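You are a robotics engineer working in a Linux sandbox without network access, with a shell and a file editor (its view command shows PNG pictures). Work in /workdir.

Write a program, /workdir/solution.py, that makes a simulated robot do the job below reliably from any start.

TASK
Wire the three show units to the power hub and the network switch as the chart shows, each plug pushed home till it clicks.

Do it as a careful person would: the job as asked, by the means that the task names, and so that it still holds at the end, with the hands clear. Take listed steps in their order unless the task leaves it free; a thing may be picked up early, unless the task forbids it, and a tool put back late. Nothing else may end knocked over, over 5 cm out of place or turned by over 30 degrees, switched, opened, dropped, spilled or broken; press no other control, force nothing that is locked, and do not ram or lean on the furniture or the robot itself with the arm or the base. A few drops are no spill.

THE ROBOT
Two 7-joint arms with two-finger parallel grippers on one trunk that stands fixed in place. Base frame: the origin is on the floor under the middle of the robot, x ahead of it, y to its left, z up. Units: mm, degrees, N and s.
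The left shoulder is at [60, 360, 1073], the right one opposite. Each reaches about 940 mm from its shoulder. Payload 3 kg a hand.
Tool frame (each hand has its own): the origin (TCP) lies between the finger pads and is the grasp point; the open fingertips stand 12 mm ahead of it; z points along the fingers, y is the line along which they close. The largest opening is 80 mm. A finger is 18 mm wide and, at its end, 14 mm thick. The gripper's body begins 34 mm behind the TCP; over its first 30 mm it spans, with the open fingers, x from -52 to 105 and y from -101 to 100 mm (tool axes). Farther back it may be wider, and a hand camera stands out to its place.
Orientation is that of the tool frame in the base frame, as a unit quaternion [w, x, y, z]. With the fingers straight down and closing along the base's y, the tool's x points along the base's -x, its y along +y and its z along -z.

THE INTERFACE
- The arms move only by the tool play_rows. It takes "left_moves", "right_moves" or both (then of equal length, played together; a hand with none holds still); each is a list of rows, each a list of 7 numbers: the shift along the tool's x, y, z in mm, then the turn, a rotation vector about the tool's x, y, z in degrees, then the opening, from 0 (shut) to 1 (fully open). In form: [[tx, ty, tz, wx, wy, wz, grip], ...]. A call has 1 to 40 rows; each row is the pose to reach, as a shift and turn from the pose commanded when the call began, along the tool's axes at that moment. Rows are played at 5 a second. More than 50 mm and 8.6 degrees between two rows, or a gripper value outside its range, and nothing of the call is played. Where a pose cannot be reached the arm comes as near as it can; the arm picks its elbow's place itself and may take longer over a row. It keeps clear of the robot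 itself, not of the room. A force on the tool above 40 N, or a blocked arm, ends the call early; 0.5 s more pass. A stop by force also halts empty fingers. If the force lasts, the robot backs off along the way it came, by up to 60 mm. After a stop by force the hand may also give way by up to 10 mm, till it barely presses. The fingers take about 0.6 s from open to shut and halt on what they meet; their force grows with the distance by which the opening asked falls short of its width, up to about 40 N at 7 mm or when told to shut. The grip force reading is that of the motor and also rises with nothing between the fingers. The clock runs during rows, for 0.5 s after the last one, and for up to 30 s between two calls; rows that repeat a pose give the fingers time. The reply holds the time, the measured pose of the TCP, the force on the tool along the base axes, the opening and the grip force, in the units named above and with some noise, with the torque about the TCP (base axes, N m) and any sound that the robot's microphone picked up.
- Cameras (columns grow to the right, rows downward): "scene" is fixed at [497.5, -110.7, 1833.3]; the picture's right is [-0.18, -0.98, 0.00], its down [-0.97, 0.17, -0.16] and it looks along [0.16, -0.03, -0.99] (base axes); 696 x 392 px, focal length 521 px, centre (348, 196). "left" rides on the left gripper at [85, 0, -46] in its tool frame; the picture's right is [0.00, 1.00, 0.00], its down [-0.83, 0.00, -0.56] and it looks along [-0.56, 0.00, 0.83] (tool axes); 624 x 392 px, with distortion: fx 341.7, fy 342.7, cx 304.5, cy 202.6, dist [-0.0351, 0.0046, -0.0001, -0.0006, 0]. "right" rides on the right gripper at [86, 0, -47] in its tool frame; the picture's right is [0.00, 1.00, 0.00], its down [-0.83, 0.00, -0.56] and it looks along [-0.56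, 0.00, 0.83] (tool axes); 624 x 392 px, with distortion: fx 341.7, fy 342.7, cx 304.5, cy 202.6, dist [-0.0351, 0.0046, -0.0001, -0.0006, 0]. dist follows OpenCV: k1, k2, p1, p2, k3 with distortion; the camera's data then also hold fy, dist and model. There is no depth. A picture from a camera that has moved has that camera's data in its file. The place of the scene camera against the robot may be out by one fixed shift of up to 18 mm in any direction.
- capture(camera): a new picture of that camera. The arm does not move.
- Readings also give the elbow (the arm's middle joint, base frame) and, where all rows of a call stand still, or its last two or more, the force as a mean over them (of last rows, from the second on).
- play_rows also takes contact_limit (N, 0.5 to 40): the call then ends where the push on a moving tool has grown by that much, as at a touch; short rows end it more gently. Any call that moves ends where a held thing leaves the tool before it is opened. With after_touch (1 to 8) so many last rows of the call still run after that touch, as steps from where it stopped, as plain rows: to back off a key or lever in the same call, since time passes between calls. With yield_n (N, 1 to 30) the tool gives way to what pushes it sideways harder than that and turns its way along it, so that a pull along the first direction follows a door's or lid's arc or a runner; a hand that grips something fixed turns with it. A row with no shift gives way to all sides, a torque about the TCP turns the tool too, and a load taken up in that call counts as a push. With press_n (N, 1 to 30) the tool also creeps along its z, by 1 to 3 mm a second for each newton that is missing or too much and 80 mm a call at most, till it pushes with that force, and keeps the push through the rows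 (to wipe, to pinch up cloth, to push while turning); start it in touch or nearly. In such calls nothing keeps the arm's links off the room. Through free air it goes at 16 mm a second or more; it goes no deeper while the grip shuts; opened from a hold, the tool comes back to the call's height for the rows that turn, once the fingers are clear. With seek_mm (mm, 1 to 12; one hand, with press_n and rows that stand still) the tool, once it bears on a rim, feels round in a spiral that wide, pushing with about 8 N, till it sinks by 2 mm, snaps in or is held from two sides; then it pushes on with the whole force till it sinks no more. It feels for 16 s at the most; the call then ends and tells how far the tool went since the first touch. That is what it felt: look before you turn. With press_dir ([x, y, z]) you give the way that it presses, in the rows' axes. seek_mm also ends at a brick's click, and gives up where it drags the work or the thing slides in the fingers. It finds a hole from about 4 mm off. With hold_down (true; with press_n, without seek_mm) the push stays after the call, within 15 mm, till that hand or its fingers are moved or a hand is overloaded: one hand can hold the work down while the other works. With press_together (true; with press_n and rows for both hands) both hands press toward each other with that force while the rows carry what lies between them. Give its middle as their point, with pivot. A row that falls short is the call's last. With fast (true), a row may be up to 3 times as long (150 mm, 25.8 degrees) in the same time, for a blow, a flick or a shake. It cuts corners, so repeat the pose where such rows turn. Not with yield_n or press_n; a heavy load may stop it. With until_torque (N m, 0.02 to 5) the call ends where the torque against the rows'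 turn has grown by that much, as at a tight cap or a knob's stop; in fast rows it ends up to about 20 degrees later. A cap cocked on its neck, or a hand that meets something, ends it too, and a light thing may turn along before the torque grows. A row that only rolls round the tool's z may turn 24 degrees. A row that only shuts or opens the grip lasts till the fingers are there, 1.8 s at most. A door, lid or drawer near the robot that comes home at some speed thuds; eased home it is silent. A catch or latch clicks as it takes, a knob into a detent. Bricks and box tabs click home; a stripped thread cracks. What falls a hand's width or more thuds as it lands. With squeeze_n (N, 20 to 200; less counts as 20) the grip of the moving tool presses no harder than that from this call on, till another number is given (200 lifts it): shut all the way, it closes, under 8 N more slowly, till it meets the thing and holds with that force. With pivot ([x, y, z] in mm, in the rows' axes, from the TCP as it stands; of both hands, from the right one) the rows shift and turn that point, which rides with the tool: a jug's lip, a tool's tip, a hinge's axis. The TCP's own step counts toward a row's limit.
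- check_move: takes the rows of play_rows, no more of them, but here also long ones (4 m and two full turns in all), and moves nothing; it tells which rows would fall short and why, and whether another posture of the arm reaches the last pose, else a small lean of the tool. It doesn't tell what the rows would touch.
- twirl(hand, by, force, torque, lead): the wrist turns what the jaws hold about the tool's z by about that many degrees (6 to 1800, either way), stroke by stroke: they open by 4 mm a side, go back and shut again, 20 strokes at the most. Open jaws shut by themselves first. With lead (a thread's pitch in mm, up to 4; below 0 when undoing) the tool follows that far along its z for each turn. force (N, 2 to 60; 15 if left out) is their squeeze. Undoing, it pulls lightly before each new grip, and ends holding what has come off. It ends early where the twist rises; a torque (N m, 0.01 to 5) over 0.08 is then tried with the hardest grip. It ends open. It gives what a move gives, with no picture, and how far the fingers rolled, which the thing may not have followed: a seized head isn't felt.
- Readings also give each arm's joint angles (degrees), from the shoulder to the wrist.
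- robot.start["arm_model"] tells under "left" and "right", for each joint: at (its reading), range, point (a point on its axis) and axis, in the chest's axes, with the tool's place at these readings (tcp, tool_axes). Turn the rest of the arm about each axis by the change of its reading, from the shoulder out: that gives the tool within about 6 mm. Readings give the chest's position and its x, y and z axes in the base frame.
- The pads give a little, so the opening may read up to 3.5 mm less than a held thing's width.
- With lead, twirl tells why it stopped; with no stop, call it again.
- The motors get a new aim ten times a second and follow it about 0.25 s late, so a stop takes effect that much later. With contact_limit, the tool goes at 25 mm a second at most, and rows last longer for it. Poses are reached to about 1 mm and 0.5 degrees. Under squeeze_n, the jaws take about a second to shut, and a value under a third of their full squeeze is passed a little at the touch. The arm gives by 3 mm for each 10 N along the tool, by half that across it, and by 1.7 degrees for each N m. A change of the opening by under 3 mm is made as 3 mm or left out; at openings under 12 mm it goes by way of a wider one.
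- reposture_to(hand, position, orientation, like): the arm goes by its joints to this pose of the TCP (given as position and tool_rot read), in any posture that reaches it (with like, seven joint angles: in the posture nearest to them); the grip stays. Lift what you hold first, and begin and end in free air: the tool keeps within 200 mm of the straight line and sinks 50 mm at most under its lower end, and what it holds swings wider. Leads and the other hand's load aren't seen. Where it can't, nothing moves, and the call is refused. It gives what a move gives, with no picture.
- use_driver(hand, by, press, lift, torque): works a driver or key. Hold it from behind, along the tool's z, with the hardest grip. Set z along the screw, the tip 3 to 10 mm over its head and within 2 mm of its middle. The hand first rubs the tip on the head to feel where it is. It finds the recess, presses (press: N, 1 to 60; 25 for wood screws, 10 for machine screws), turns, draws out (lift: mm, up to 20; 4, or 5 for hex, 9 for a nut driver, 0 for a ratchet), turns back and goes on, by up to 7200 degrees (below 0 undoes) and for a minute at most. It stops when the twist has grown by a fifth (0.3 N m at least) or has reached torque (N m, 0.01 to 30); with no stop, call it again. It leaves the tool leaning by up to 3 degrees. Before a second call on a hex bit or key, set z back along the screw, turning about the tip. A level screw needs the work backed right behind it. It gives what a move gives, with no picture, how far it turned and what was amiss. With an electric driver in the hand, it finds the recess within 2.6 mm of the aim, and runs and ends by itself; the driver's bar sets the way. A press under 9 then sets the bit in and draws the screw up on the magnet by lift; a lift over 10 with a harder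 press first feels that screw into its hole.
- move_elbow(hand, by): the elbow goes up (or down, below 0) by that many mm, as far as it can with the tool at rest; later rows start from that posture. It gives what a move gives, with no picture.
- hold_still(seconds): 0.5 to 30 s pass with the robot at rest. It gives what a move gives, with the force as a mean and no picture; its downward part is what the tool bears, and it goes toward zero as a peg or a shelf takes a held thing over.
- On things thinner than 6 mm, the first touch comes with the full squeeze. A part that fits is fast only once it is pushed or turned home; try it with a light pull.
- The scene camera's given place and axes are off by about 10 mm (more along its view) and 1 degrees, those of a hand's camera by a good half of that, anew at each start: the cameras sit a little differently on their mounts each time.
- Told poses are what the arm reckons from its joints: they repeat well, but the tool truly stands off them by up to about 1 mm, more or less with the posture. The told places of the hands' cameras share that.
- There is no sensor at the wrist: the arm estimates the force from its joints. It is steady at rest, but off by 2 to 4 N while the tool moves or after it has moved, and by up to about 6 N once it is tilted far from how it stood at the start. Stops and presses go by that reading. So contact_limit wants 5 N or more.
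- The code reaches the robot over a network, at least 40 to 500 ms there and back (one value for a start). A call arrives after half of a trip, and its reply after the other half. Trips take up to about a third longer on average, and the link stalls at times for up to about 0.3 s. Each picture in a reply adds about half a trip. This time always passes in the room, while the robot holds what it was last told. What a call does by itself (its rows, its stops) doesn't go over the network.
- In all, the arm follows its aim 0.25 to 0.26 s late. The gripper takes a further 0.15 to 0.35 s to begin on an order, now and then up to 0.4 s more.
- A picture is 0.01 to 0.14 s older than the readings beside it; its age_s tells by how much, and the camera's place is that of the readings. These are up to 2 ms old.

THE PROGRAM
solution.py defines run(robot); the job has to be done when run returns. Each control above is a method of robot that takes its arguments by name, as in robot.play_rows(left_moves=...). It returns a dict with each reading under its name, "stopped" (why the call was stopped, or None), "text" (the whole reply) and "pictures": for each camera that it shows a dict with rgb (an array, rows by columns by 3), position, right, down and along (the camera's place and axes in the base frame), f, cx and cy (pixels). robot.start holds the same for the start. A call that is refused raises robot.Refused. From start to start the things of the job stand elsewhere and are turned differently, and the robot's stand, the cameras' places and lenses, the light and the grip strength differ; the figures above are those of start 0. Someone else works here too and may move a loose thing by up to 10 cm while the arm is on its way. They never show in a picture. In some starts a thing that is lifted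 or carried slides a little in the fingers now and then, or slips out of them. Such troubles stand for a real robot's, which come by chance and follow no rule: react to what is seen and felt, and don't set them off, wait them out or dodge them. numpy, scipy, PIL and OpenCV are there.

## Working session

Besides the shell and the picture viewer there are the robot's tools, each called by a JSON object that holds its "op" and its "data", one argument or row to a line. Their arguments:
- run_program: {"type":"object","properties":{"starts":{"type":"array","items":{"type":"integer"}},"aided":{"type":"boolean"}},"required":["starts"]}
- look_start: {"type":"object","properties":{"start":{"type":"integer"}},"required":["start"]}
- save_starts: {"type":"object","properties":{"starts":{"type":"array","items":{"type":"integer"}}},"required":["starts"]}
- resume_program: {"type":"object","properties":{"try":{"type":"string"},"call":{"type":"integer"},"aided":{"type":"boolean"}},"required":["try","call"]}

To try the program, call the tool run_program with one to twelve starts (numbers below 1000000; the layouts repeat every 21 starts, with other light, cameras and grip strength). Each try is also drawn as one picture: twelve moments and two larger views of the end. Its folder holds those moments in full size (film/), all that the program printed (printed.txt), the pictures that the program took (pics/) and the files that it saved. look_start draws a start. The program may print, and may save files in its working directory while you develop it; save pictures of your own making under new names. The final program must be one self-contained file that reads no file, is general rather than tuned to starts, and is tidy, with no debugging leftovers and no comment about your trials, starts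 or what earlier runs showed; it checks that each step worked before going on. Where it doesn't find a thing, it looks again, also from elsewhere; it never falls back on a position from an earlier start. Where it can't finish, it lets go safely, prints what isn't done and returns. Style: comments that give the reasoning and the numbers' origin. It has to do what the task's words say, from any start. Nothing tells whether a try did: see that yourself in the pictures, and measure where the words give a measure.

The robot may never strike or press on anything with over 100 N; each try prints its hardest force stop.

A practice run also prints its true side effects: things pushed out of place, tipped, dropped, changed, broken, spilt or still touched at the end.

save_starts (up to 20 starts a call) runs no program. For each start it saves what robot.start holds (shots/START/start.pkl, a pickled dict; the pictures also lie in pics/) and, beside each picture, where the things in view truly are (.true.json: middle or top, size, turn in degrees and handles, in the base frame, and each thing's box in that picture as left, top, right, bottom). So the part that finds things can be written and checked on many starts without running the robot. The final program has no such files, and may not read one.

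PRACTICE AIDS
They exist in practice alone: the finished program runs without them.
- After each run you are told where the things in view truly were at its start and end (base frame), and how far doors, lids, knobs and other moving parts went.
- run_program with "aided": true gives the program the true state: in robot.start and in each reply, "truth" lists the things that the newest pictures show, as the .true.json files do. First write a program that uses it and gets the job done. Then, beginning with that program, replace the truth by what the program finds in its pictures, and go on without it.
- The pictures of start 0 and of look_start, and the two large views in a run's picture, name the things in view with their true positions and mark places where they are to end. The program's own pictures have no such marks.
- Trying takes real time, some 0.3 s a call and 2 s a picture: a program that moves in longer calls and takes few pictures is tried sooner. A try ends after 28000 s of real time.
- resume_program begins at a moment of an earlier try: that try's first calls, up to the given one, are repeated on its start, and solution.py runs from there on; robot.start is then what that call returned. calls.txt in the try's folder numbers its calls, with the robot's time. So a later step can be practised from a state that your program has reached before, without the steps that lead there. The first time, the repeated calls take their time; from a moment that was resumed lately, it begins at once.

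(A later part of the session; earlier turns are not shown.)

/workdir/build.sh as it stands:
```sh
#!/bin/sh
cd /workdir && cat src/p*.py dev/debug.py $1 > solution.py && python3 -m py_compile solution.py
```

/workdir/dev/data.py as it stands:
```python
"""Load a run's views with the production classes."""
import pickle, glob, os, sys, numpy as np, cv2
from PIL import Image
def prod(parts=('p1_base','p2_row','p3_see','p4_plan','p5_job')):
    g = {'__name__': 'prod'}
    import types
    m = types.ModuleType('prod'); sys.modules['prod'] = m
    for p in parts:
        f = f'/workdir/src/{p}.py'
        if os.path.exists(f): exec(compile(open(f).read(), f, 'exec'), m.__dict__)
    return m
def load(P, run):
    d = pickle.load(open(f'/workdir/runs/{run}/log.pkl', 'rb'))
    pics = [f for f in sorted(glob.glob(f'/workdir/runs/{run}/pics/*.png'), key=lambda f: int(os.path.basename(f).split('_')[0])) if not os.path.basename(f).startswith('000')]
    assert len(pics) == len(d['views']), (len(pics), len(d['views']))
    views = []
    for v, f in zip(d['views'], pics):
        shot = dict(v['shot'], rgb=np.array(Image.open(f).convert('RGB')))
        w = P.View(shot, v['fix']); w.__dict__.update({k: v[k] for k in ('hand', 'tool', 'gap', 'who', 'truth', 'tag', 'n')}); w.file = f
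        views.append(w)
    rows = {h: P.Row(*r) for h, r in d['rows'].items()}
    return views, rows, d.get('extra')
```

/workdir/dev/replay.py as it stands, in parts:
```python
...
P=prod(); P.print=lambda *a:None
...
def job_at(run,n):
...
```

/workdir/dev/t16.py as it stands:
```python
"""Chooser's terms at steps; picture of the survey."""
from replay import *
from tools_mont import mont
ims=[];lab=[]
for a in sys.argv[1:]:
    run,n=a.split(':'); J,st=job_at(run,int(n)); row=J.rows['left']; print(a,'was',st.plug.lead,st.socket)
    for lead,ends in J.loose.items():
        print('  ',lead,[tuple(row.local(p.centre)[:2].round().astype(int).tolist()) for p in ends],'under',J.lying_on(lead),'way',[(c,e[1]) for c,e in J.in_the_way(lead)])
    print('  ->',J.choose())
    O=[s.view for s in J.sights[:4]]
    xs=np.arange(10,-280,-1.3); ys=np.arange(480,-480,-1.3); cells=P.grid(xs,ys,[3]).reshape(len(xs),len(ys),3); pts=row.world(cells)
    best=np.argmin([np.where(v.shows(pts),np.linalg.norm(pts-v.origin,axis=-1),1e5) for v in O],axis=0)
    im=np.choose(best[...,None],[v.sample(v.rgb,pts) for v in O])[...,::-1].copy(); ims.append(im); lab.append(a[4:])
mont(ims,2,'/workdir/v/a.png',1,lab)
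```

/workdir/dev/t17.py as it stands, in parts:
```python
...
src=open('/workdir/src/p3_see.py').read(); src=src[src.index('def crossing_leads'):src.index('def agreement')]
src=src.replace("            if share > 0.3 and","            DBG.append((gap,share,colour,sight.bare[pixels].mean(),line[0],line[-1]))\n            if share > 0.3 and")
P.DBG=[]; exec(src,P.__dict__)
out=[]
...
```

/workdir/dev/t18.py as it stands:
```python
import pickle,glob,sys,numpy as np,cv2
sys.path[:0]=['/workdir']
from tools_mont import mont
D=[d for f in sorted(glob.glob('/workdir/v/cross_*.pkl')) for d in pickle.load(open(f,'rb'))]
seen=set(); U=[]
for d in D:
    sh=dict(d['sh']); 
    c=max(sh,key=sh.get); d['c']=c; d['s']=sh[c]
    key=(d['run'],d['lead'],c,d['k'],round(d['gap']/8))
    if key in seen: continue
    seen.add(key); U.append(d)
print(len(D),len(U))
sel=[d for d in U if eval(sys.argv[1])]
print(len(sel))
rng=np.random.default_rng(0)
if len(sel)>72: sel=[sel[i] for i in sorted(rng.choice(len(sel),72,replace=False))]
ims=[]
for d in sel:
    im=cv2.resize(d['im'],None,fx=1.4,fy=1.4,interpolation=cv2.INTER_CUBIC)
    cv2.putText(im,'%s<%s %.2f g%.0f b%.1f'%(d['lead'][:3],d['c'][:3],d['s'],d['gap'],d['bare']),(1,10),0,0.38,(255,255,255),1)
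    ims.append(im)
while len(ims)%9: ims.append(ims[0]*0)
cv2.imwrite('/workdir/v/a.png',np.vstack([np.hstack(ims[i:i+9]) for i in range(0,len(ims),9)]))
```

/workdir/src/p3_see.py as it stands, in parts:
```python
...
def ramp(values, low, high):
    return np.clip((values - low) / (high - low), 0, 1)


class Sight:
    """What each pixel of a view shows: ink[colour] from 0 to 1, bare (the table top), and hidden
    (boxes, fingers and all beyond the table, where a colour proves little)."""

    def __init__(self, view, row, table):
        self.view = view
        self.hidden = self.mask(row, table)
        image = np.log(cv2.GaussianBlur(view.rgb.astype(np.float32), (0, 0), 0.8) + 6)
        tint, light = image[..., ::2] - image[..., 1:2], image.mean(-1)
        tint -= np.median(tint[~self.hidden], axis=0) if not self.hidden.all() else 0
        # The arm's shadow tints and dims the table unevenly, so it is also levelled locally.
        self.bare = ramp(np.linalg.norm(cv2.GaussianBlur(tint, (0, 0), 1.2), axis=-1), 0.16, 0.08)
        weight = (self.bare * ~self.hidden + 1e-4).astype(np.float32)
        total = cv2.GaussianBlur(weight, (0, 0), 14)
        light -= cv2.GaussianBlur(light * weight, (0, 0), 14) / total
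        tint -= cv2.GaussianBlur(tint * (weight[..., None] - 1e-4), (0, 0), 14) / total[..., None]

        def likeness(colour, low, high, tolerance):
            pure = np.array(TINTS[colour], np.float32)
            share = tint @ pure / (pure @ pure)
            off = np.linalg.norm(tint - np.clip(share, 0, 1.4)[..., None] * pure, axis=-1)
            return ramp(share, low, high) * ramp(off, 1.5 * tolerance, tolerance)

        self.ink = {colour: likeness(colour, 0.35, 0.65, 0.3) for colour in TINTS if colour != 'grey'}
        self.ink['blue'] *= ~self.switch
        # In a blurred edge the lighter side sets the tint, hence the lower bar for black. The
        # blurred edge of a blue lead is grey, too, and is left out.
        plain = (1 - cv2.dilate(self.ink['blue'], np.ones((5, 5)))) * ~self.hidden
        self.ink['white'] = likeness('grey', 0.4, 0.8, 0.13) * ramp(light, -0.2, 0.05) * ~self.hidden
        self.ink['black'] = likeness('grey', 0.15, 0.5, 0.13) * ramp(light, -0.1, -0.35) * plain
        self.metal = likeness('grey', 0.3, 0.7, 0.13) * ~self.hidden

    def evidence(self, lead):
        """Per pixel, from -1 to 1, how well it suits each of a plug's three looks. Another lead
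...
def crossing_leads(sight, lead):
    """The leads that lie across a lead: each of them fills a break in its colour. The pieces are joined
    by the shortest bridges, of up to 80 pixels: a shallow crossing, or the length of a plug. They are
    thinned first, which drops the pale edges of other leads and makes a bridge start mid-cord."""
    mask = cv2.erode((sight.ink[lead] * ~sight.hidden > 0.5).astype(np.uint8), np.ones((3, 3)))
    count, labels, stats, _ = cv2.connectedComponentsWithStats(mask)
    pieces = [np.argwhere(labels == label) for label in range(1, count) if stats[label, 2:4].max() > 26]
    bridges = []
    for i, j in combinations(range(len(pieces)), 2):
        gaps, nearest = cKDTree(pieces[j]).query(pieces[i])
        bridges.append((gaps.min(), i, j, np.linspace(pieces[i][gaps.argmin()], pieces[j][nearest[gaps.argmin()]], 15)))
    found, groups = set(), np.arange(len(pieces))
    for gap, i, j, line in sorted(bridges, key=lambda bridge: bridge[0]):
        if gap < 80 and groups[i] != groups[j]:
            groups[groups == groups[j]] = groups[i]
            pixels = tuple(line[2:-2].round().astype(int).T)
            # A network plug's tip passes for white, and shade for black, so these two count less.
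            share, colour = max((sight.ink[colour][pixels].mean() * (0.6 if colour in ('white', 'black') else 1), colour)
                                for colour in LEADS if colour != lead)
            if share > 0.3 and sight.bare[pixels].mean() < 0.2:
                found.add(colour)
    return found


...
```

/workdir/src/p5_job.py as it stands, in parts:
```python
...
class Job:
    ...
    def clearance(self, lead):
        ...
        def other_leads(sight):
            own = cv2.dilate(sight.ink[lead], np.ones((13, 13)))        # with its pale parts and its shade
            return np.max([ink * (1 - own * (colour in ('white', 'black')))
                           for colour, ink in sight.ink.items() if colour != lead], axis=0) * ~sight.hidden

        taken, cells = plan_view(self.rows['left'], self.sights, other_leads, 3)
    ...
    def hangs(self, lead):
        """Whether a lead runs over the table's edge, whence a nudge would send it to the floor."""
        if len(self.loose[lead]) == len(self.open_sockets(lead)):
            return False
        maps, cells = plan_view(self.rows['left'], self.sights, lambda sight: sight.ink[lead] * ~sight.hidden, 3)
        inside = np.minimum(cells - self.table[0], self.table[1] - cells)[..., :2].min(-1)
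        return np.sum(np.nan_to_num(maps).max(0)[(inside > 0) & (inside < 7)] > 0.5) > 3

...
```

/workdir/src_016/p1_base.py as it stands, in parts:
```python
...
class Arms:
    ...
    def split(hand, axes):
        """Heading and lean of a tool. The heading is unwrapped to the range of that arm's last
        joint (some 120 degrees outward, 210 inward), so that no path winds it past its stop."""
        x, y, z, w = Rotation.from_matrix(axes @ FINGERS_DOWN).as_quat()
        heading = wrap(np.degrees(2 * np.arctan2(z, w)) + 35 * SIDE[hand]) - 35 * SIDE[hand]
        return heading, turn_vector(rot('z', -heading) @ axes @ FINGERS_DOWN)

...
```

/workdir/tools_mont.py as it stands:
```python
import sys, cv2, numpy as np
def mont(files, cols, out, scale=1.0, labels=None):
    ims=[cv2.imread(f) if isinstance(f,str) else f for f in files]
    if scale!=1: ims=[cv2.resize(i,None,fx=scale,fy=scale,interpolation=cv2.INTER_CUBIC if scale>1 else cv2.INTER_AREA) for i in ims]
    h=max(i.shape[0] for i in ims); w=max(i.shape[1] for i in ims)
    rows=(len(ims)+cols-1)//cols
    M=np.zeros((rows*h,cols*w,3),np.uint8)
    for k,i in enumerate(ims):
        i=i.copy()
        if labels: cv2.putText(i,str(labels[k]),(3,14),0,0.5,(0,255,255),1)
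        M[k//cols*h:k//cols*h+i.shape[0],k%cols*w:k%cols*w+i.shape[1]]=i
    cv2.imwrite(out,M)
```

View /workdir/v/a.png

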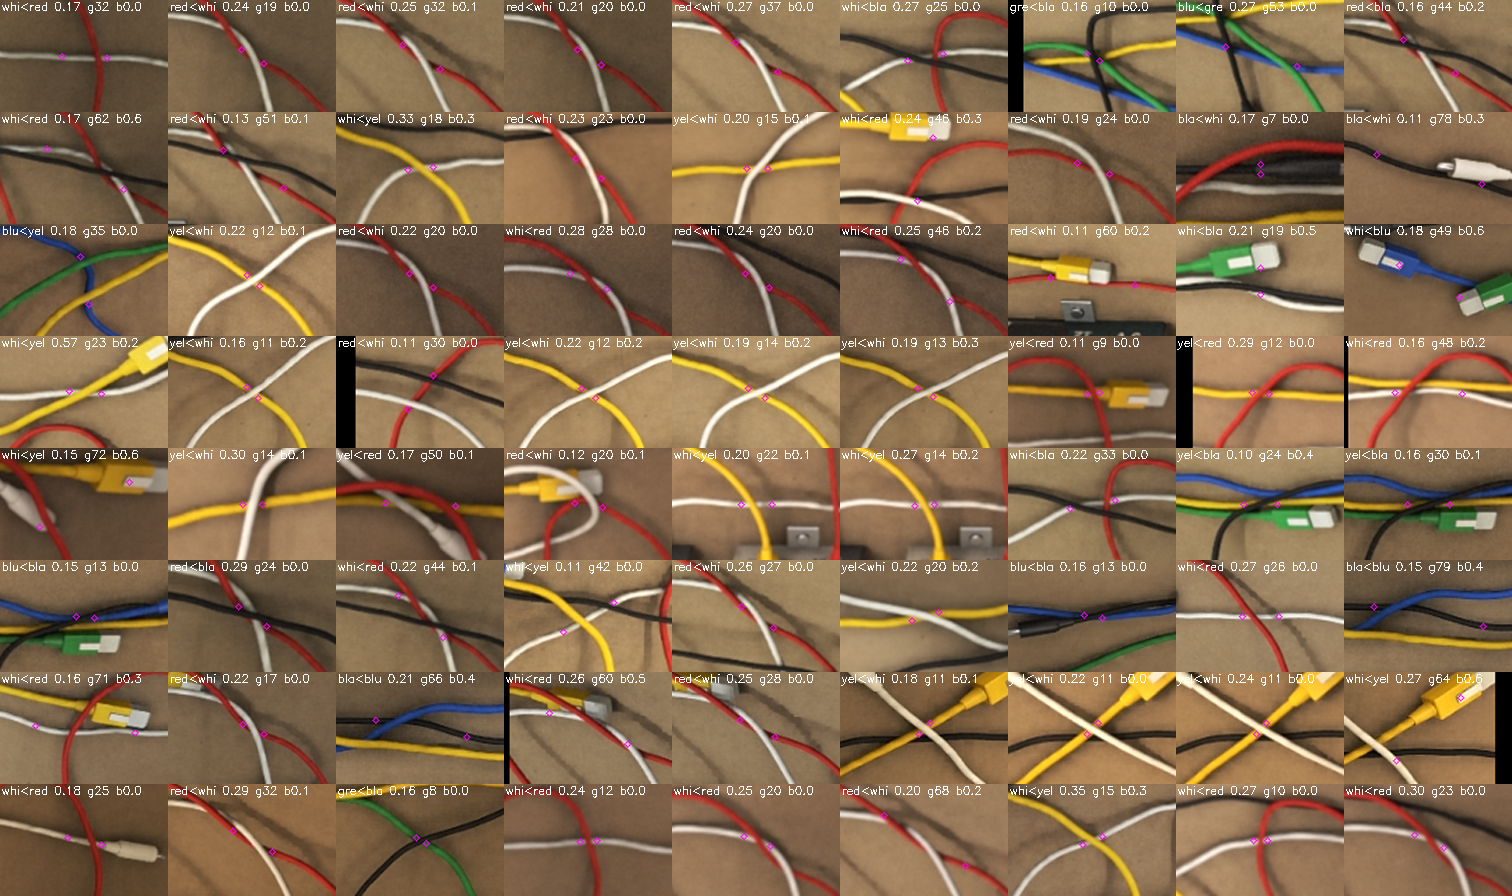

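```bash
cd /workdir && sed -i 's/if share > 0.3 and sight.bare\[pixels\].mean() < 0.2:/if share > 0.13 and sight.bare[pixels].mean() < 0.3:/' src/p3_see.py && cd dev && python3 t16.py 016_start115:379 016_start127:1 016_start109:1 016_start108:1 015_start106:1 015_start125:1 2>&1 | sed 's/np.float64//g'; python3 steps.py 016_start127 016_start109 016_start108| cut -c1-90
```

```text
016_start115:379 was black miner power
   blue [(-218, 75), (-177, -285)] under set() way []
   black [(-247, -288), (-185, 293)] under set() way []
  -> right black[553.1 -338.8 745.2] h-81 t0.0 r0 m0.77 -> miner power c12.3
016_start127:1 was red hub 12 V
   yellow [(-231, 290), (-64, -190)] under set() way [((2.5), 'node network'), ((10.5), 'server power'), ((2.5), 'node power')]
   green [(-162, -422), (-120, -9)] under {'yellow'} way []
   blue [(-237, -51), (-87, -366)] under {'green'} way [((2.5), 'switch 1')]
   red [(-161, 432), (-51, 105)] under set() way []
   white [(-97, 427), (-104, 59)] under {'red'} way []
   black [(-243, -279), (-172, 306)] under {'blue'} way [((2.5), 'node network'), ((8.0), 'hub 12 V'), ((8.0), 'hub 19 V')]
  -> left red[638.6 432.1 744.7] h119 t0.0 r0 m0.80 -> hub 12 V DRAG c4.2
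016_start109:1 was red hub 12 V
   yellow [(-144, -229), (-223, 279)] under {'white'} way [((8.0), 'server power')]
   green [(-61, -26), (-16, -438)] under set() way [((2.5), 'miner network')]
   blue [(-132, -448), (-100, -91)] under {'black'} way [((2.5), 'switch 1'), ((8.0), 'miner power')]
   red [(-173, 409), (-45, 79)] under set() way []
   white [(-132, 422), (-222, 66)] under {'black', 'red'} way []
   black [(-205, 238), (-112, -341)] under set() way [((2.5), 'miner network'), ((8.0), 'hub 12 V')]
  -> left red[626.6 308.4 744.9] h112 t0.0 r0 m0.81 -> hub 12 V DRAG c3.6
016_start108:1 was yellow server network
   yellow [(-130, -250), (-152, 264)] under set() way [((8.0), 'server power'), ((2.5), 'node power')]
   green [(-71, -398), (-65, 16)] under set() way [((2.5), 'switch 1')]
   blue [(-145, -374), (-212, -22)] under set() way [((2.5), 'switch 1')]
   red [(-50, 437), (-42, 83)] under set() way [((10.5), 'server network')]
   white [(-95, 408), (-127, 41)] under set() way [((2.5), 'node network')]
   black [(-183, 330), (-192, -256)] under set() way [((8.0), 'hub 12 V'), ((8.0), 'hub 19 V'), ((2.5), 'node power')]
  -> right yellow[670.0 -199.1 745.5] h-86 t0.0 r0 m0.57 -> switch 1 ASIDE c0.0
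015_start106:1 was red hub 12 V
   yellow [(-231, 290), (-64, -187)] under set() way [((2.5), 'node network'), ((10.5), 'server power'), ((2.5), 'node power')]
   green [(-161, -419), (-120, -5)] under {'yellow'} way []
   blue [(-237, -48), (-86, -363)] under {'green'} way [((2.5), 'switch 1')]
   red [(-161, 432), (-52, 105)] under set() way []
   white [(-97, 427), (-104, 59)] under {'red'} way []
   black [(-243, -277), (-172, 305)] under {'blue'} way [((2.5), 'node network'), ((8.0), 'hub 12 V'), ((8.0), 'hub 19 V')]
  -> left red[639.9 430.9 745.1] h119 t0.0 r0 m0.80 -> hub 12 V DRAG c4.8
015_start125:1 was green node network
   yellow [(-140, -354), (-136, 159)] under set() way [((8.0), 'server power'), ((2.5), 'node power')]
   green [(-110, -31), (-31, -438)] under set() way []
   blue [(-219, 68), (-176, -287)] under set() way [((8.0), 'miner power')]
   red [(-66, 58), (-36, 410)] under set() way []
   white [(-110, 105), (-52, 469)] under set() way [((2.5), 'server network')]
   black [(-144, 373), (-43, -206)] under set() way [((2.5), 'server network'), ((2.5), 'node network'), ((8.0), 'hub 12 V'), ((8.0), 'hub 19 V')]
  -> right green[689.9 -131.9 744.9] h99 t0.0 r0 m0.64 -> node network c3.8
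== 016_start127
  43 L red[638 432 744] h119 m0.80 -> hub 12 V DRAG | z743.6 t-0.4 r0 m0.86 | p10 r0 w10.2
  67 L red[650 109 744] h-47 m0.80 -> server power | z744.2 t-1.0 r0 m0.86 | p9 r-0 w10.2 
  91 L white[694 59 744] h-82 m0.80 -> node power | z745.6 t1.1 r0 m0.65 | p11 r0 w10.2 q5
 115 L white[685 323 744] h80 m0.80 -> hub 19 V | z745.4 t0.2 r0 m0.73 | p10 r0 w10.2 q5.0
 136 L white[673 309 744] h80 m0.70 -> hub 19 V | z745.5 t-0.6 r0 m0.72 | p9 r0 w10.2 q5.0
 160 R green[679 -8 744] h84 m0.57 -> node network ASIDE | z745.1 t-0.3 r-2 m0.78 | p10 r0
 183 R black[556 -278 744] h-97 m0.78 -> miner power | z745.6 t1.4 r0 m0.70 | p11 r-0 w10.
 207 L black[629 309 744] h83 m0.72 -> hub 5 V | z744.1 t1.9 r0 m0.82 | p12 r0 w10.2 q3.5 
 230 R blue[649 15 744] h109 m0.66 -> miner network ASIDE | z745.7 t-2.7 r-1 m0.79 | p1 r-
 259 L yellow[565 278 744] h112 m0.65 -> server network | z744.0 t-0.4 r1 m0.66 | p10 r0 w
 283 R yellow[700 -284 744] h-92 m0.53 -> switch 1 | z746.0 t-0.1 r-0 m0.67 | p-0 r8 w14.0
 306 R yellow[636 -278 744] h-111 m0.57 -> switch 1 | z746.4 t-3.0 r1 m0.69 | p7 r-0 w14.0
 330 R green[701 -50 744] h83 m0.55 -> node network | z745.7 t-0.7 r-3 m0.79 | p9 r-4 w14.
 354 R green[695 -63 744] h87 m0.52 -> node network | z745.9 t-4.1 r0 m0.79 | p6 r4 w14.0 
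 378 R green[652 -364 744] h-90 m0.65 -> switch 2 | z745.9 t-0.7 r1 m0.80 | p3 r14 w14.0 q
 403 R blue[689 18 744] h89 m0.76 -> miner network | z749.7 t1.8 r-4 m0.84 | p12 r-0 w14.0
 427 R blue[678 -351 744] h-75 m0.73 -> switch 3 | z745.5 t-0.7 r-2 m0.85 | p9 r-0 w14.0 q
[467 t=894] All twelve plugs clicked and were seen home.
[474 t=905] END real 1052 cpu 69
== 016_start109
  43 L red[626 308 744] h112 m0.81 -> hub 12 V DRAG | z744.2 t-2.3 r0 m0.87 | p8 r-0 w10.2
  73 L red[661 -9 744] h-44 m0.82 -> server power | z744.1 t-1.4 r0 m0.86 | p9 r0 w10.2 q4
 103 R blue[699 -191 744] h84 m0.73 -> miner network ASIDE | z745.9 t-0.7 r1 m0.83 | p9 r0
 127 R green[738 -126 744] h94 m0.53 -> node network | z746.6 t-1.3 r5 m0.80 | p15 r-11 w1
 146 R green[738 -126 744] h93 m0.54 -> node network | z746.2 t-1.2 r4 m0.80 | p15 r0 w0.0
 169 R green[691 -136 744] h113 m0.56 -> node network | z746.0 t-0.8 r-1 m0.79 | p3 r0 w14
 193 R green[737 -448 744] h-62 m0.60 -> switch 2 | z746.3 t-0.5 r-2 m0.80 | p3 r14 w14.0 
 218 L black[596 135 744] h108 m0.69 -> hub 5 V | z744.2 t-0.9 r0 m0.28 | p-1 r0 w10.2 q0.
 247 R black[685 -441 744] h-75 m0.53 -> miner power | z747.5 t-5.5 r0 m0.63 | p-2 r-4 w10
 271 L black[671 172 744] h77 m0.33 -> hub 5 V | z746.7 t-1.8 r0 m0.54 | p8 r4 w10.2 q3.7 
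 294 L white[558 -29 744] h-121 m0.82 -> node power | z745.6 t-1.6 r0 m0.72 | p20 r-0 w10.
 318 L white[637 210 744] h92 m0.87 -> hub 19 V | z745.2 t0.7 r0 m0.67 | p11 r-0 w10.2 q4.
 342 R yellow[656 -322 744] h-89 m0.61 -> switch 1 ASIDE | z746.2 t-1.3 r-0 m0.73 | p9 r-0
 362 R blue[649 -115 744] h115 m0.71 -> miner network | z747.0 t-4.7 r4 m0.82 | p-1 r-8 w1
 386 R blue[688 -469 744] h-77 m0.66 -> switch 3 | z748.0 t-1.1 r-23 m0.88 | p9 r-8 w14.0 
 415 R blue[655 -472 744] h-82 m0.71 -> switch 3 | z748.2 t-1.1 r-21 m0.87 | p9 r-8 w14.0 
 439 L yellow[572 192 744] h103 m0.59 -> server network | z744.3 t0.3 r-0 m0.69 | p10 r-0 
 462 R yellow[667 -382 744] h-78 m0.59 -> switch 1 | z745.9 t-1.3 r-0 m0.74 | p9 r-0 w14.0
[501 t=1073] All twelve plugs clicked and were seen home.
[508 t=1084] END real 1126 cpu 86
== 016_start108
  43 L yellow[647 315 745] h91 m0.54 -> server network ASIDE | z745.0 t-1.8 r1 m0.67 | p8 
  66 L red[749 488 745] h90 m0.76 -> hub 12 V DRAG | z744.3 t0.5 r0 m0.86 | p10 r-0 w10.2 
  91 L red[695 186 745] h-7 m0.67 -> server power | z746.6 t-8.2 r0 m0.84 | p2 r4 w10.2 q3
 115 R yellow[667 -136 745] h-86 m0.54 -> switch 1 ASIDE | z745.7 t-0.5 r-0 m0.69 | p10 r-
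 144 L green[734 67 745] h87 m0.61 -> node network | z745.3 t-0.4 r2 m0.79 | p4 r-16 w14.0
 175 R green[710 -296 745] h-66 m0.66 -> switch 2 | z745.6 t-0.6 r2 m0.82 | p3 r11 w14.0 q
 206 L white[671 88 745] h-91 m0.84 -> node power ASIDE | z745.9 t-0.8 r0 m0.74 | p9 r-0 w
 236 L white[573 99 745] h-118 m0.85 -> node power | z746.0 t-2.5 r0 m0.69 | p8 r0 w10.2 q
 266 L white[683 368 745] h78 m0.68 -> hub 19 V | z745.7 t-0.5 r0 m0.67 | p10 r0 w10.2 q4.
 296 R blue[587 29 745] h101 m0.76 -> miner network | z745.5 t-1.3 r3 m0.84 | p9 r0 w14.0 
 326 R blue[665 -359 745] h-66 m0.82 -> switch 3 | z745.8 t-0.9 r1 m0.86 | p9 r0 w14.0 q4.
 356 R yellow[633 -269 745] h-110 m0.55 -> switch 1 | z746.3 t-3.5 r-0 m0.71 | p7 r0 w14.0
 386 L yellow[675 239 745] h75 m0.17 -> server network | z744.1 t-2.3 r9 m0.35 | p2 r4 w14
 410 L black[617 381 745] h88 m0.77 -> hub 5 V | z745.1 t1.2 r0 m0.82 | p11 r0 w10.2 q3.9 
 434 R black[615 -130 745] h-92 m0.67 -> miner power | z745.9 t0.4 r0 m0.71 | p10 r-0 w10.
[473 t=902] All twelve plugs clicked and were seen home.
[480 t=911] END real 1014 cpu 95
```

View /workdir/v/a.png

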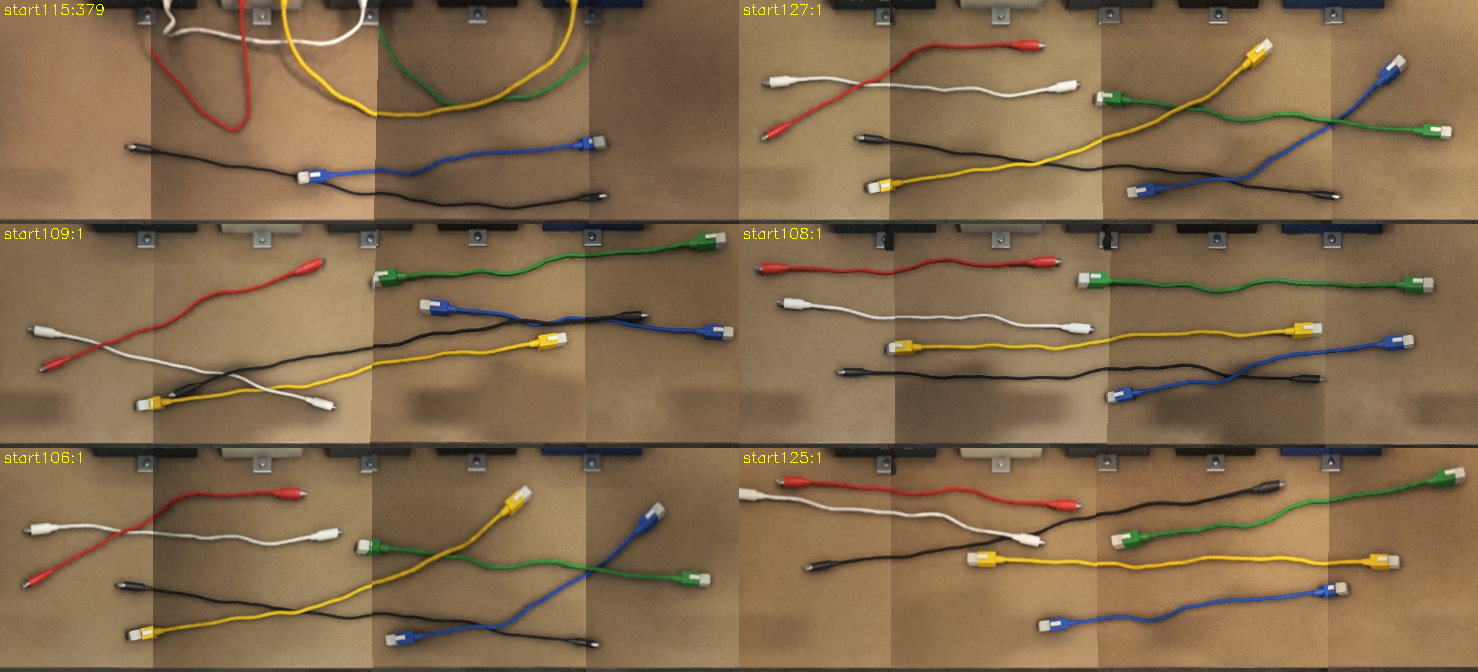

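```bash
cd /workdir/dev && cat > t19.py <<'EOF'
from replay import *
from tools_mont import mont
ims=[];lab=[]
for a in sys.argv[1:]:
    run,n,ks=a.split(':'); J,st=job_at(run,int(n))
    for k in map(int,ks):
        s=J.sights[k]; im=s.view.rgb[...,::-1].copy(); ink=s.ink['black']*~s.hidden
        o=im.copy(); o[ink>0.5]=(255,0,255); o[cv2.erode((ink>0.5).astype(np.uint8),np.ones((3,3)))>0]=(0,255,0)
        ims.append(o[150:]); lab.append(a+str(k)+str(P.crossing_leads(s,'black')))
mont(ims,2,'/workdir/v/a.png',1,lab)
EOF
python3 t19.py 016_start115:379:02 016_start127:1:02 016_start108:1:02 015_start125:1:02
```

```text
(no output)
```

View /workdir/v/a.png

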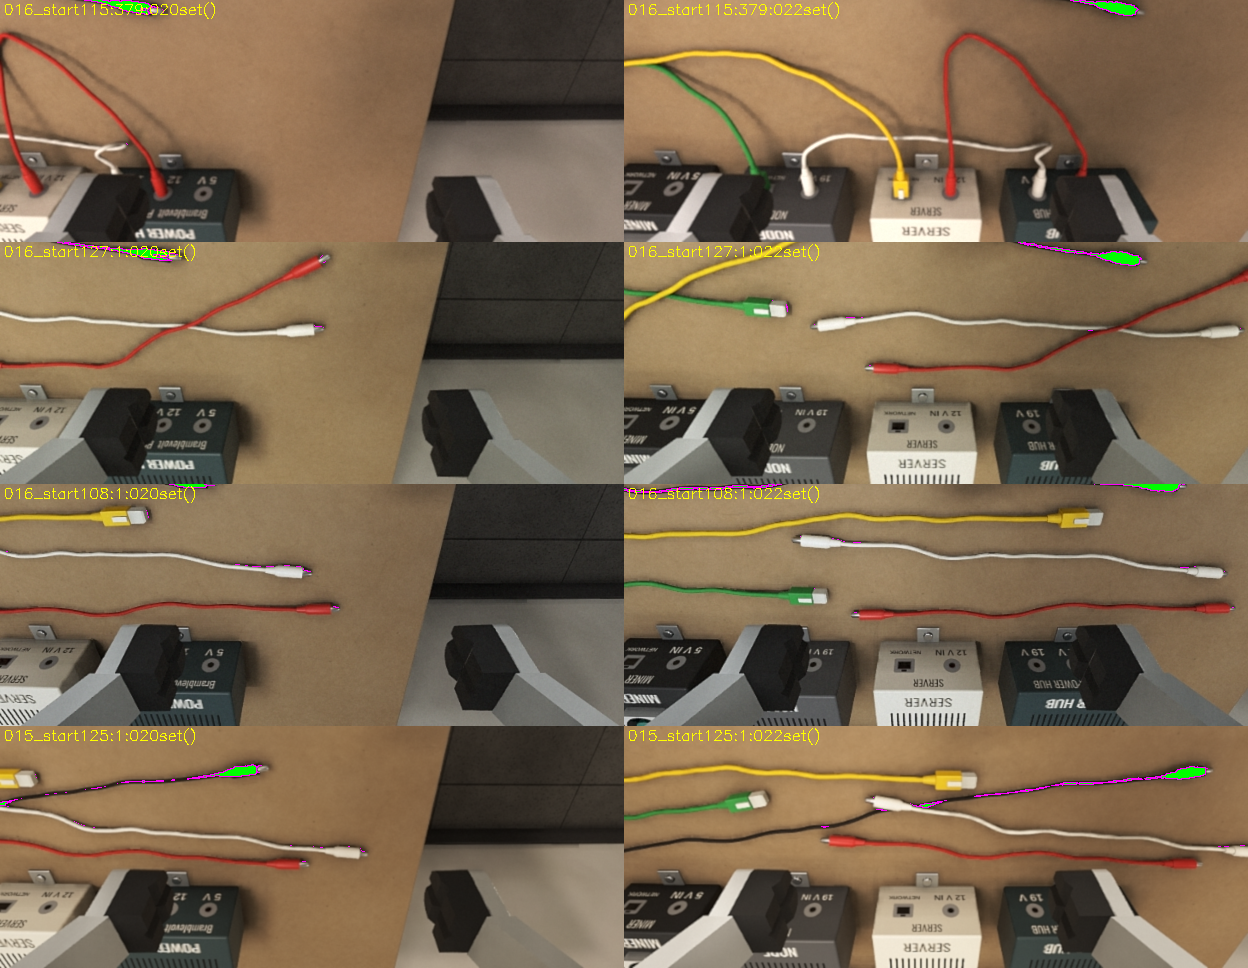

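```bash
cd /workdir/dev && cat > t19.py <<'EOF'
from replay import *
from tools_mont import mont
ims=[];lab=[]
for a in sys.argv[1:]:
    run,n,ks=a.split(':'); J,st=job_at(run,int(n))
    for k in map(int,ks):
        s=J.sights[k]; im=s.view.rgb[...,::-1].copy(); ink=s.ink['black']*~s.hidden
        top=np.log(cv2.GaussianBlur(s.view.rgb.astype(np.float32),(0,0),0.8)+6).max(-1)
        ridge=top-cv2.morphologyEx(top,cv2.MORPH_CLOSE,np.ones((11,11)))
        col=np.max([s.ink[c] for c in P.LEADS if c not in('black','white')],axis=0)
        o=im.copy(); ok=~s.hidden&(col<0.3)
        o[(ridge<-0.35)&ok]=(255,255,0); o[(ridge<-0.5)&ok]=(255,0,255); o[(ridge<-0.65)&ok]=(0,255,0)
        ims.append(o[20:290]); lab.append(a+str(k))
mont(ims,2,'/workdir/v/a.png',1,lab)
EOF
python3 t19.py 016_start115:379:2 016_start127:1:2 016_start108:1:3 015_start125:1:2 016_start109:362:13 016_start127:330:13
```

```text
(no output)
```

View /workdir/v/a.png

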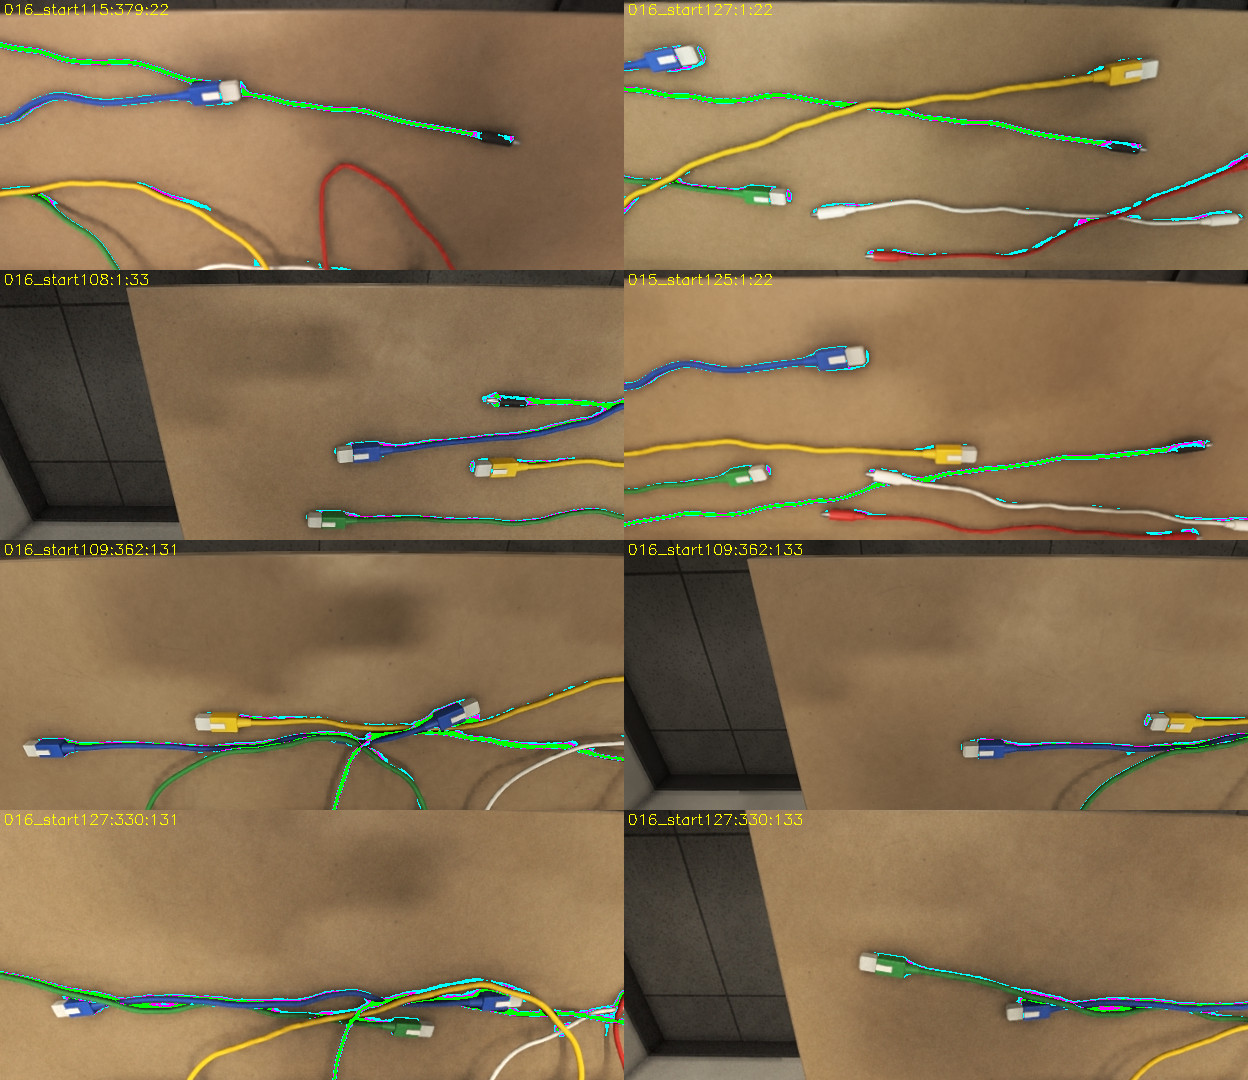

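```bash
cd /workdir && python3 - <<'EOF'
p='src/p3_see.py'; s=open(p).read()
s=s.replace('''        self.ink['blue'] *= ~self.switch
''','''        self.ink['blue'] *= ~self.switch
        # From afar the black cord is too thin to keep its tint, but no shadow is as dark a line.
        dark_line = ramp(cv2.morphologyEx(image.max(-1), cv2.MORPH_BLACKHAT, np.ones((11, 11))), 0.45, 0.65)
        dark_line *= ramp(np.max(list(self.ink.values()), axis=0), 0.5, 0.1)
''')
s=s.replace('''        self.metal = likeness('grey', 0.3, 0.7, 0.13) * ~self.hidden
''','''        self.metal = likeness('grey', 0.3, 0.7, 0.13) * ~self.hidden
        self.cords = {lead: np.maximum(ink, dark_line * (lead == 'black')) * ~self.hidden for lead, ink in self.ink.items()}
''')
s=s.replace('''    """What each pixel of a view shows: ink[colour] from 0 to 1, bare (the table top), and hidden
    (boxes, fingers and all beyond the table, where a colour proves little)."""''','''    """What each pixel of a view shows: ink[colour] from 0 to 1, cords[colour] (the same, for following
    a cord from afar), bare (the table top), and hidden (boxes, fingers and all beyond the table, where a
    colour proves little)."""''')
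s=s.replace("mask = cv2.erode((sight.ink[lead] * ~sight.hidden > 0.5).astype(np.uint8), np.ones((3, 3)))","mask = cv2.erode((sight.cords[lead] > 0.5).astype(np.uint8), np.ones((3, 3)))")
s=s.replace("share, colour = max((sight.ink[colour][pixels].mean()","share, colour = max((sight.cords[colour][pixels].mean()")
s=s.replace("if share > 0.13 and sight.bare[pixels].mean() < 0.3:","if share > 0.13 and np.mean(sight.bare[pixels] * (1 - sight.cords['black'][pixels])) < 0.3:")
open(p,'w').write(s)
p='src/p5_job.py'; s=open(p).read()
s=s.replace('''            own = cv2.dilate(sight.ink[lead], np.ones((13, 13)))        # with its pale parts and its shade
            return np.max([ink * (1 - own * (colour in ('white', 'black')))
                           for colour, ink in sight.ink.items() if colour != lead], axis=0) * ~sight.hidden
''','''            own = cv2.dilate(sight.cords[lead], np.ones((13, 13)))      # with its pale parts and its shade
            return np.max([cord * (1 - own * (colour in ('white', 'black')))
                           for colour, cord in sight.cords.items() if colour != lead], axis=0)
''')
s=s.replace("lambda sight: sight.ink[lead] * ~sight.hidden, 3)","lambda sight: sight.cords[lead], 3)")
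open(p,'w').write(s)
p='dev/t17.py'; s=open(p).read()
s=s.replace('''src=src.replace("            if share > 0.3 and","            DBG.append((gap,share,colour,sight.bare[pixels].mean(),line[0],line[-1]))\\n            if share > 0.3 and")''','''src=src.replace("            if share > 0.13 and","            DBG.append((gap,share,colour,np.mean(sight.bare[pixels] * (1 - sight.cords['black'][pixels])),line[0],line[-1]))\\n            if share > 0.13 and")''')
open(p,'w').write(s)
EOF
cd dev; (python3 t17.py 016_start115 016_start127 016_start109 016_start108 016_start105 016_start107 > /tmp/a.txt 2>&1 &  python3 t17.py 015_start106 015_start125 015_start111 015_start114 016_start123 016_start135 > /tmp/b.txt 2>&1; wait); tail -qn1 /tmp/a.txt /tmp/b.txt;  python3 t18.py "d['s']>0.13 and d['bare']<0.3 and 'black' in (d['lead'],d['c'])"; cp ../v/a.png ../v/b.png;  python3 t16.py 016_start115:379 016_start127:1 016_start109:1 016_start108:1 015_start106:1 015_start125:1 2>&1 | sed 's/np.float64//g;s/ way.*//'
```

```text
016_start107 758
016_start135 1065
1823 1023
261
016_start115:379 was black miner power
   blue [(-218, 75), (-177, -285)] under set()
   black [(-247, -288), (-185, 293)] under {'blue'}
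  -> right blue[581.2 23.6 745.2] h94 t0.0 r0 m0.87 -> miner network c14.4
016_start127:1 was red hub 12 V
   yellow [(-231, 290), (-64, -190)] under set()
   green [(-162, -422), (-120, -9)] under {'yellow'}
   blue [(-237, -51), (-87, -366)] under {'green'}
   red [(-161, 432), (-51, 105)] under set()
   white [(-97, 427), (-104, 59)] under {'red'}
   black [(-243, -279), (-172, 306)] under {'yellow', 'blue'}
  -> left red[638.6 432.1 744.7] h119 t0.0 r0 m0.80 -> hub 12 V DRAG c4.2
016_start109:1 was red hub 12 V
   yellow [(-144, -229), (-223, 279)] under {'white'}
   green [(-61, -26), (-16, -438)] under set()
   blue [(-132, -448), (-100, -91)] under {'black'}
   red [(-173, 409), (-45, 79)] under set()
   white [(-132, 422), (-222, 66)] under {'black', 'red'}
   black [(-205, 238), (-112, -341)] under {'blue'}
  -> left red[626.6 308.4 744.9] h112 t0.0 r0 m0.81 -> hub 12 V DRAG c4.1
016_start108:1 was yellow server network
   yellow [(-130, -250), (-152, 264)] under set()
   green [(-71, -398), (-65, 16)] under set()
   blue [(-145, -374), (-212, -22)] under set()
   red [(-50, 437), (-42, 83)] under set()
   white [(-95, 408), (-127, 41)] under set()
   black [(-183, 330), (-192, -256)] under {'blue'}
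  -> right yellow[670.0 -199.1 745.5] h-86 t0.0 r0 m0.57 -> switch 1 ASIDE c0.0
015_start106:1 was red hub 12 V
   yellow [(-231, 290), (-64, -187)] under set()
   green [(-161, -419), (-120, -5)] under {'yellow'}
   blue [(-237, -48), (-86, -363)] under {'green'}
   red [(-161, 432), (-52, 105)] under set()
   white [(-97, 427), (-104, 59)] under {'red'}
   black [(-243, -277), (-172, 305)] under {'yellow', 'blue'}
  -> left red[639.9 430.9 745.1] h119 t0.0 r0 m0.80 -> hub 12 V DRAG c4.8
015_start125:1 was green node network
   yellow [(-140, -354), (-136, 159)] under set()
   green [(-110, -31), (-31, -438)] under set()
   blue [(-219, 68), (-176, -287)] under set()
   red [(-66, 58), (-36, 410)] under set()
   white [(-110, 105), (-52, 469)] under set()
   black [(-144, 373), (-43, -206)] under set()
  -> right green[689.9 -131.9 744.9] h99 t0.0 r0 m0.64 -> node network c3.8
```

View /workdir/v/b.png

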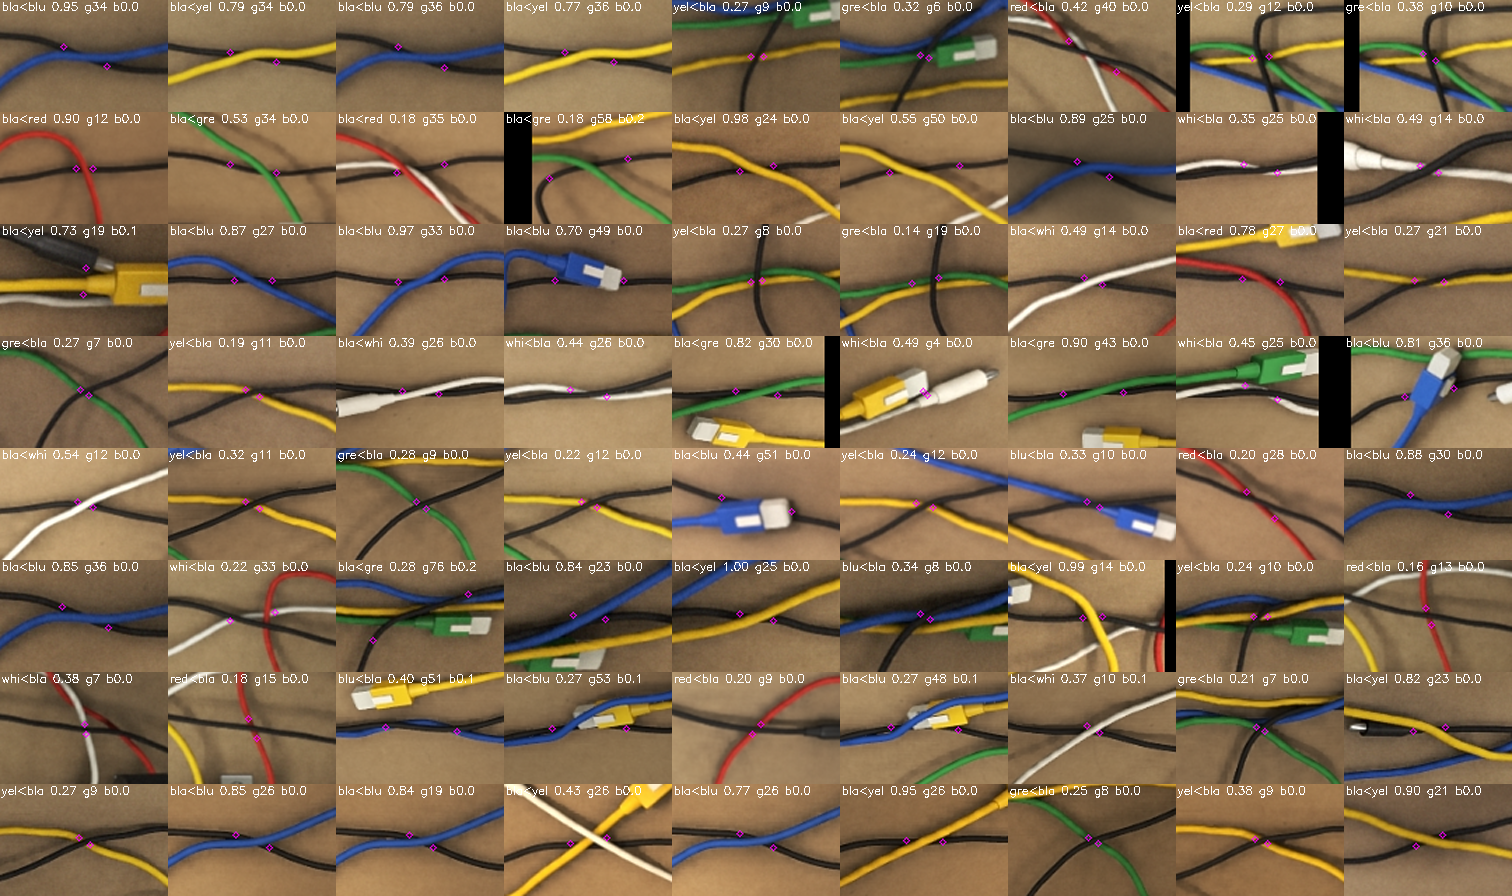

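```bash
cd /workdir/dev && cat t15.py; (python3 t15.py 016_start115 016_start127 016_start109 016_start108 016_start105 016_start107 > /tmp/a.txt 2>&1 & python3 t15.py 015_start106 015_start125 015_start111 015_start114 016_start123 016_start135 > /tmp/b.txt 2>&1; wait); tail -n 12 /tmp/a.txt /tmp/b.txt | cut -c1-400
```

```text
"""is_there shares for every inspection of runs."""
from replay import *
def shares(sights,plug):
    probes = (plug.centre + P.grid(np.arange(-28, 7, 2), [-1, 0, 1], [0]) @ plug.axes.T)[None]; out=[]
    for s in sights:
        clear = s.view.sample((~s.hidden).astype(np.float32), probes) > 0.99
        out.append((s.view.sample(s.ink[plug.lead],probes)[clear].mean(), s.view.sample(1-s.bare,probes)[clear].mean(), clear.sum()) if clear.sum()>12 else (np.nan,np.nan,0))
    return out
import inspect
src=open('/workdir/src/p3_see.py').read(); src=src[src.index('def is_there('):src.index('def plan_view(')].replace('def is_there','def score').replace('return bool(shares) and np.min(shares, axis=0).max() > 0.55','return np.min(shares, axis=0).max(), len(shares)')
exec(src,P.__dict__); score=P.score
for run in sys.argv[1:]:
    views,rows,_=load(P,run); J=P.Job.__new__(P.Job); J.rows=rows
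    table=P.measure_table([v for v in views if v.who in('<listcomp>','picture_table')][:4],rows['left'])
    L=open(f'/workdir/runs/{run}/log.txt').read()
    for m in re.finditer(r'## \[(\d+) t=\d+\] inspected (.*)',L):
        n=int(m[1]); O=[]
        for v in reversed([v for v in views if v.n<=n]):
            if v.who!='look_closely' or abs(rows[v.hand].local(v.tool[0])[2]-134)>6 or len(O)==10: break
            O.insert(0,v)
        for a,b in zip(O[::2],O[1::2]):
            row=rows[b.hand]; y=row.local(b.tool[0])[1]; box=min(P.BOXES[:5],key=lambda B:abs(B[0]-y)); S=[P.Sight(v,row,table) for v in (a,b)]
            for name,(off,lead) in P.SOCKETS.items():
                if abs(off-box[0])<box[1]:
                    sc,ns=score(S,J.seated_plug(b.hand,name))
                    there="'%s'"%name in m[2]
                    if (sc<0.8 if there else sc>0.15) or ns<2: print(run,n,a.n,name,there,'%.2f'%sc,ns)
==> /tmp/a.txt <==
Traceback (most recent call last):
  File "/workdir/dev/t15.py", line 25, in <module>
    sc,ns=score(S,J.seated_plug(b.hand,name))
    ^^^^^
TypeError: cannot unpack non-iterable numpy.bool object

==> /tmp/b.txt <==
Traceback (most recent call last):
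  File "/workdir/dev/t15.py", line 25, in <module>
    sc,ns=score(S,J.seated_plug(b.hand,name))
    ^^^^^
TypeError: cannot unpack non-iterable numpy.bool object
```

```bash
cd /workdir/dev && sed -i 's/max() > 0.55/max() > 0.45/' t15.py; (python3 t15.py 016_start115 016_start127 016_start109 016_start108 016_start105 016_start107 016_start112 016_start113 016_start117 016_start146 > /tmp/a.txt 2>&1 & python3 t15.py 015_start106 015_start125 015_start111 015_start114 016_start123 016_start135 015_start100 015_start103 015_start110 015_start116 > /tmp/b.txt 2>&1; wait); cat /tmp/a.txt /tmp/b.txt | grep False; cat /tmp/a.txt /tmp/b.txt | grep True | sort -k7,7 -k8,8 | awk '{print $(NF-1), $0}' | sort -n | head -12; cd ..; ./build.sh
```

```text
016_start115 489 470 hub 5 V False 0.82 2
016_start115 523 504 hub 5 V False 0.82 2
016_start115 557 538 hub 5 V False 0.77 2
016_start115 591 572 hub 5 V False 0.79 2
016_start115 625 606 hub 5 V False 0.78 2
015_start106 298 279 hub 5 V False 0.86 2
015_start106 298 292 miner power False 0.21 2
0.70 015_start110 440 430 node power True 0.70 2
0.70 016_start115 523 513 node power True 0.70 2
0.70 016_start115 625 615 node power True 0.70 2
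0.72 016_start115 489 479 node power True 0.72 2
0.72 016_start115 591 581 node power True 0.72 2
0.73 016_start115 557 547 node power True 0.73 2
0.75 016_start112 439 420 hub 5 V True 0.75 2
0.76 015_start106 681 671 node power True 0.76 2
0.77 015_start106 783 773 node power True 0.77 2
0.77 016_start105 518 499 hub 5 V True 0.77 2
0.77 016_start105 518 508 node power True 0.77 2
0.77 016_start109 501 491 node power True 0.77 2
```

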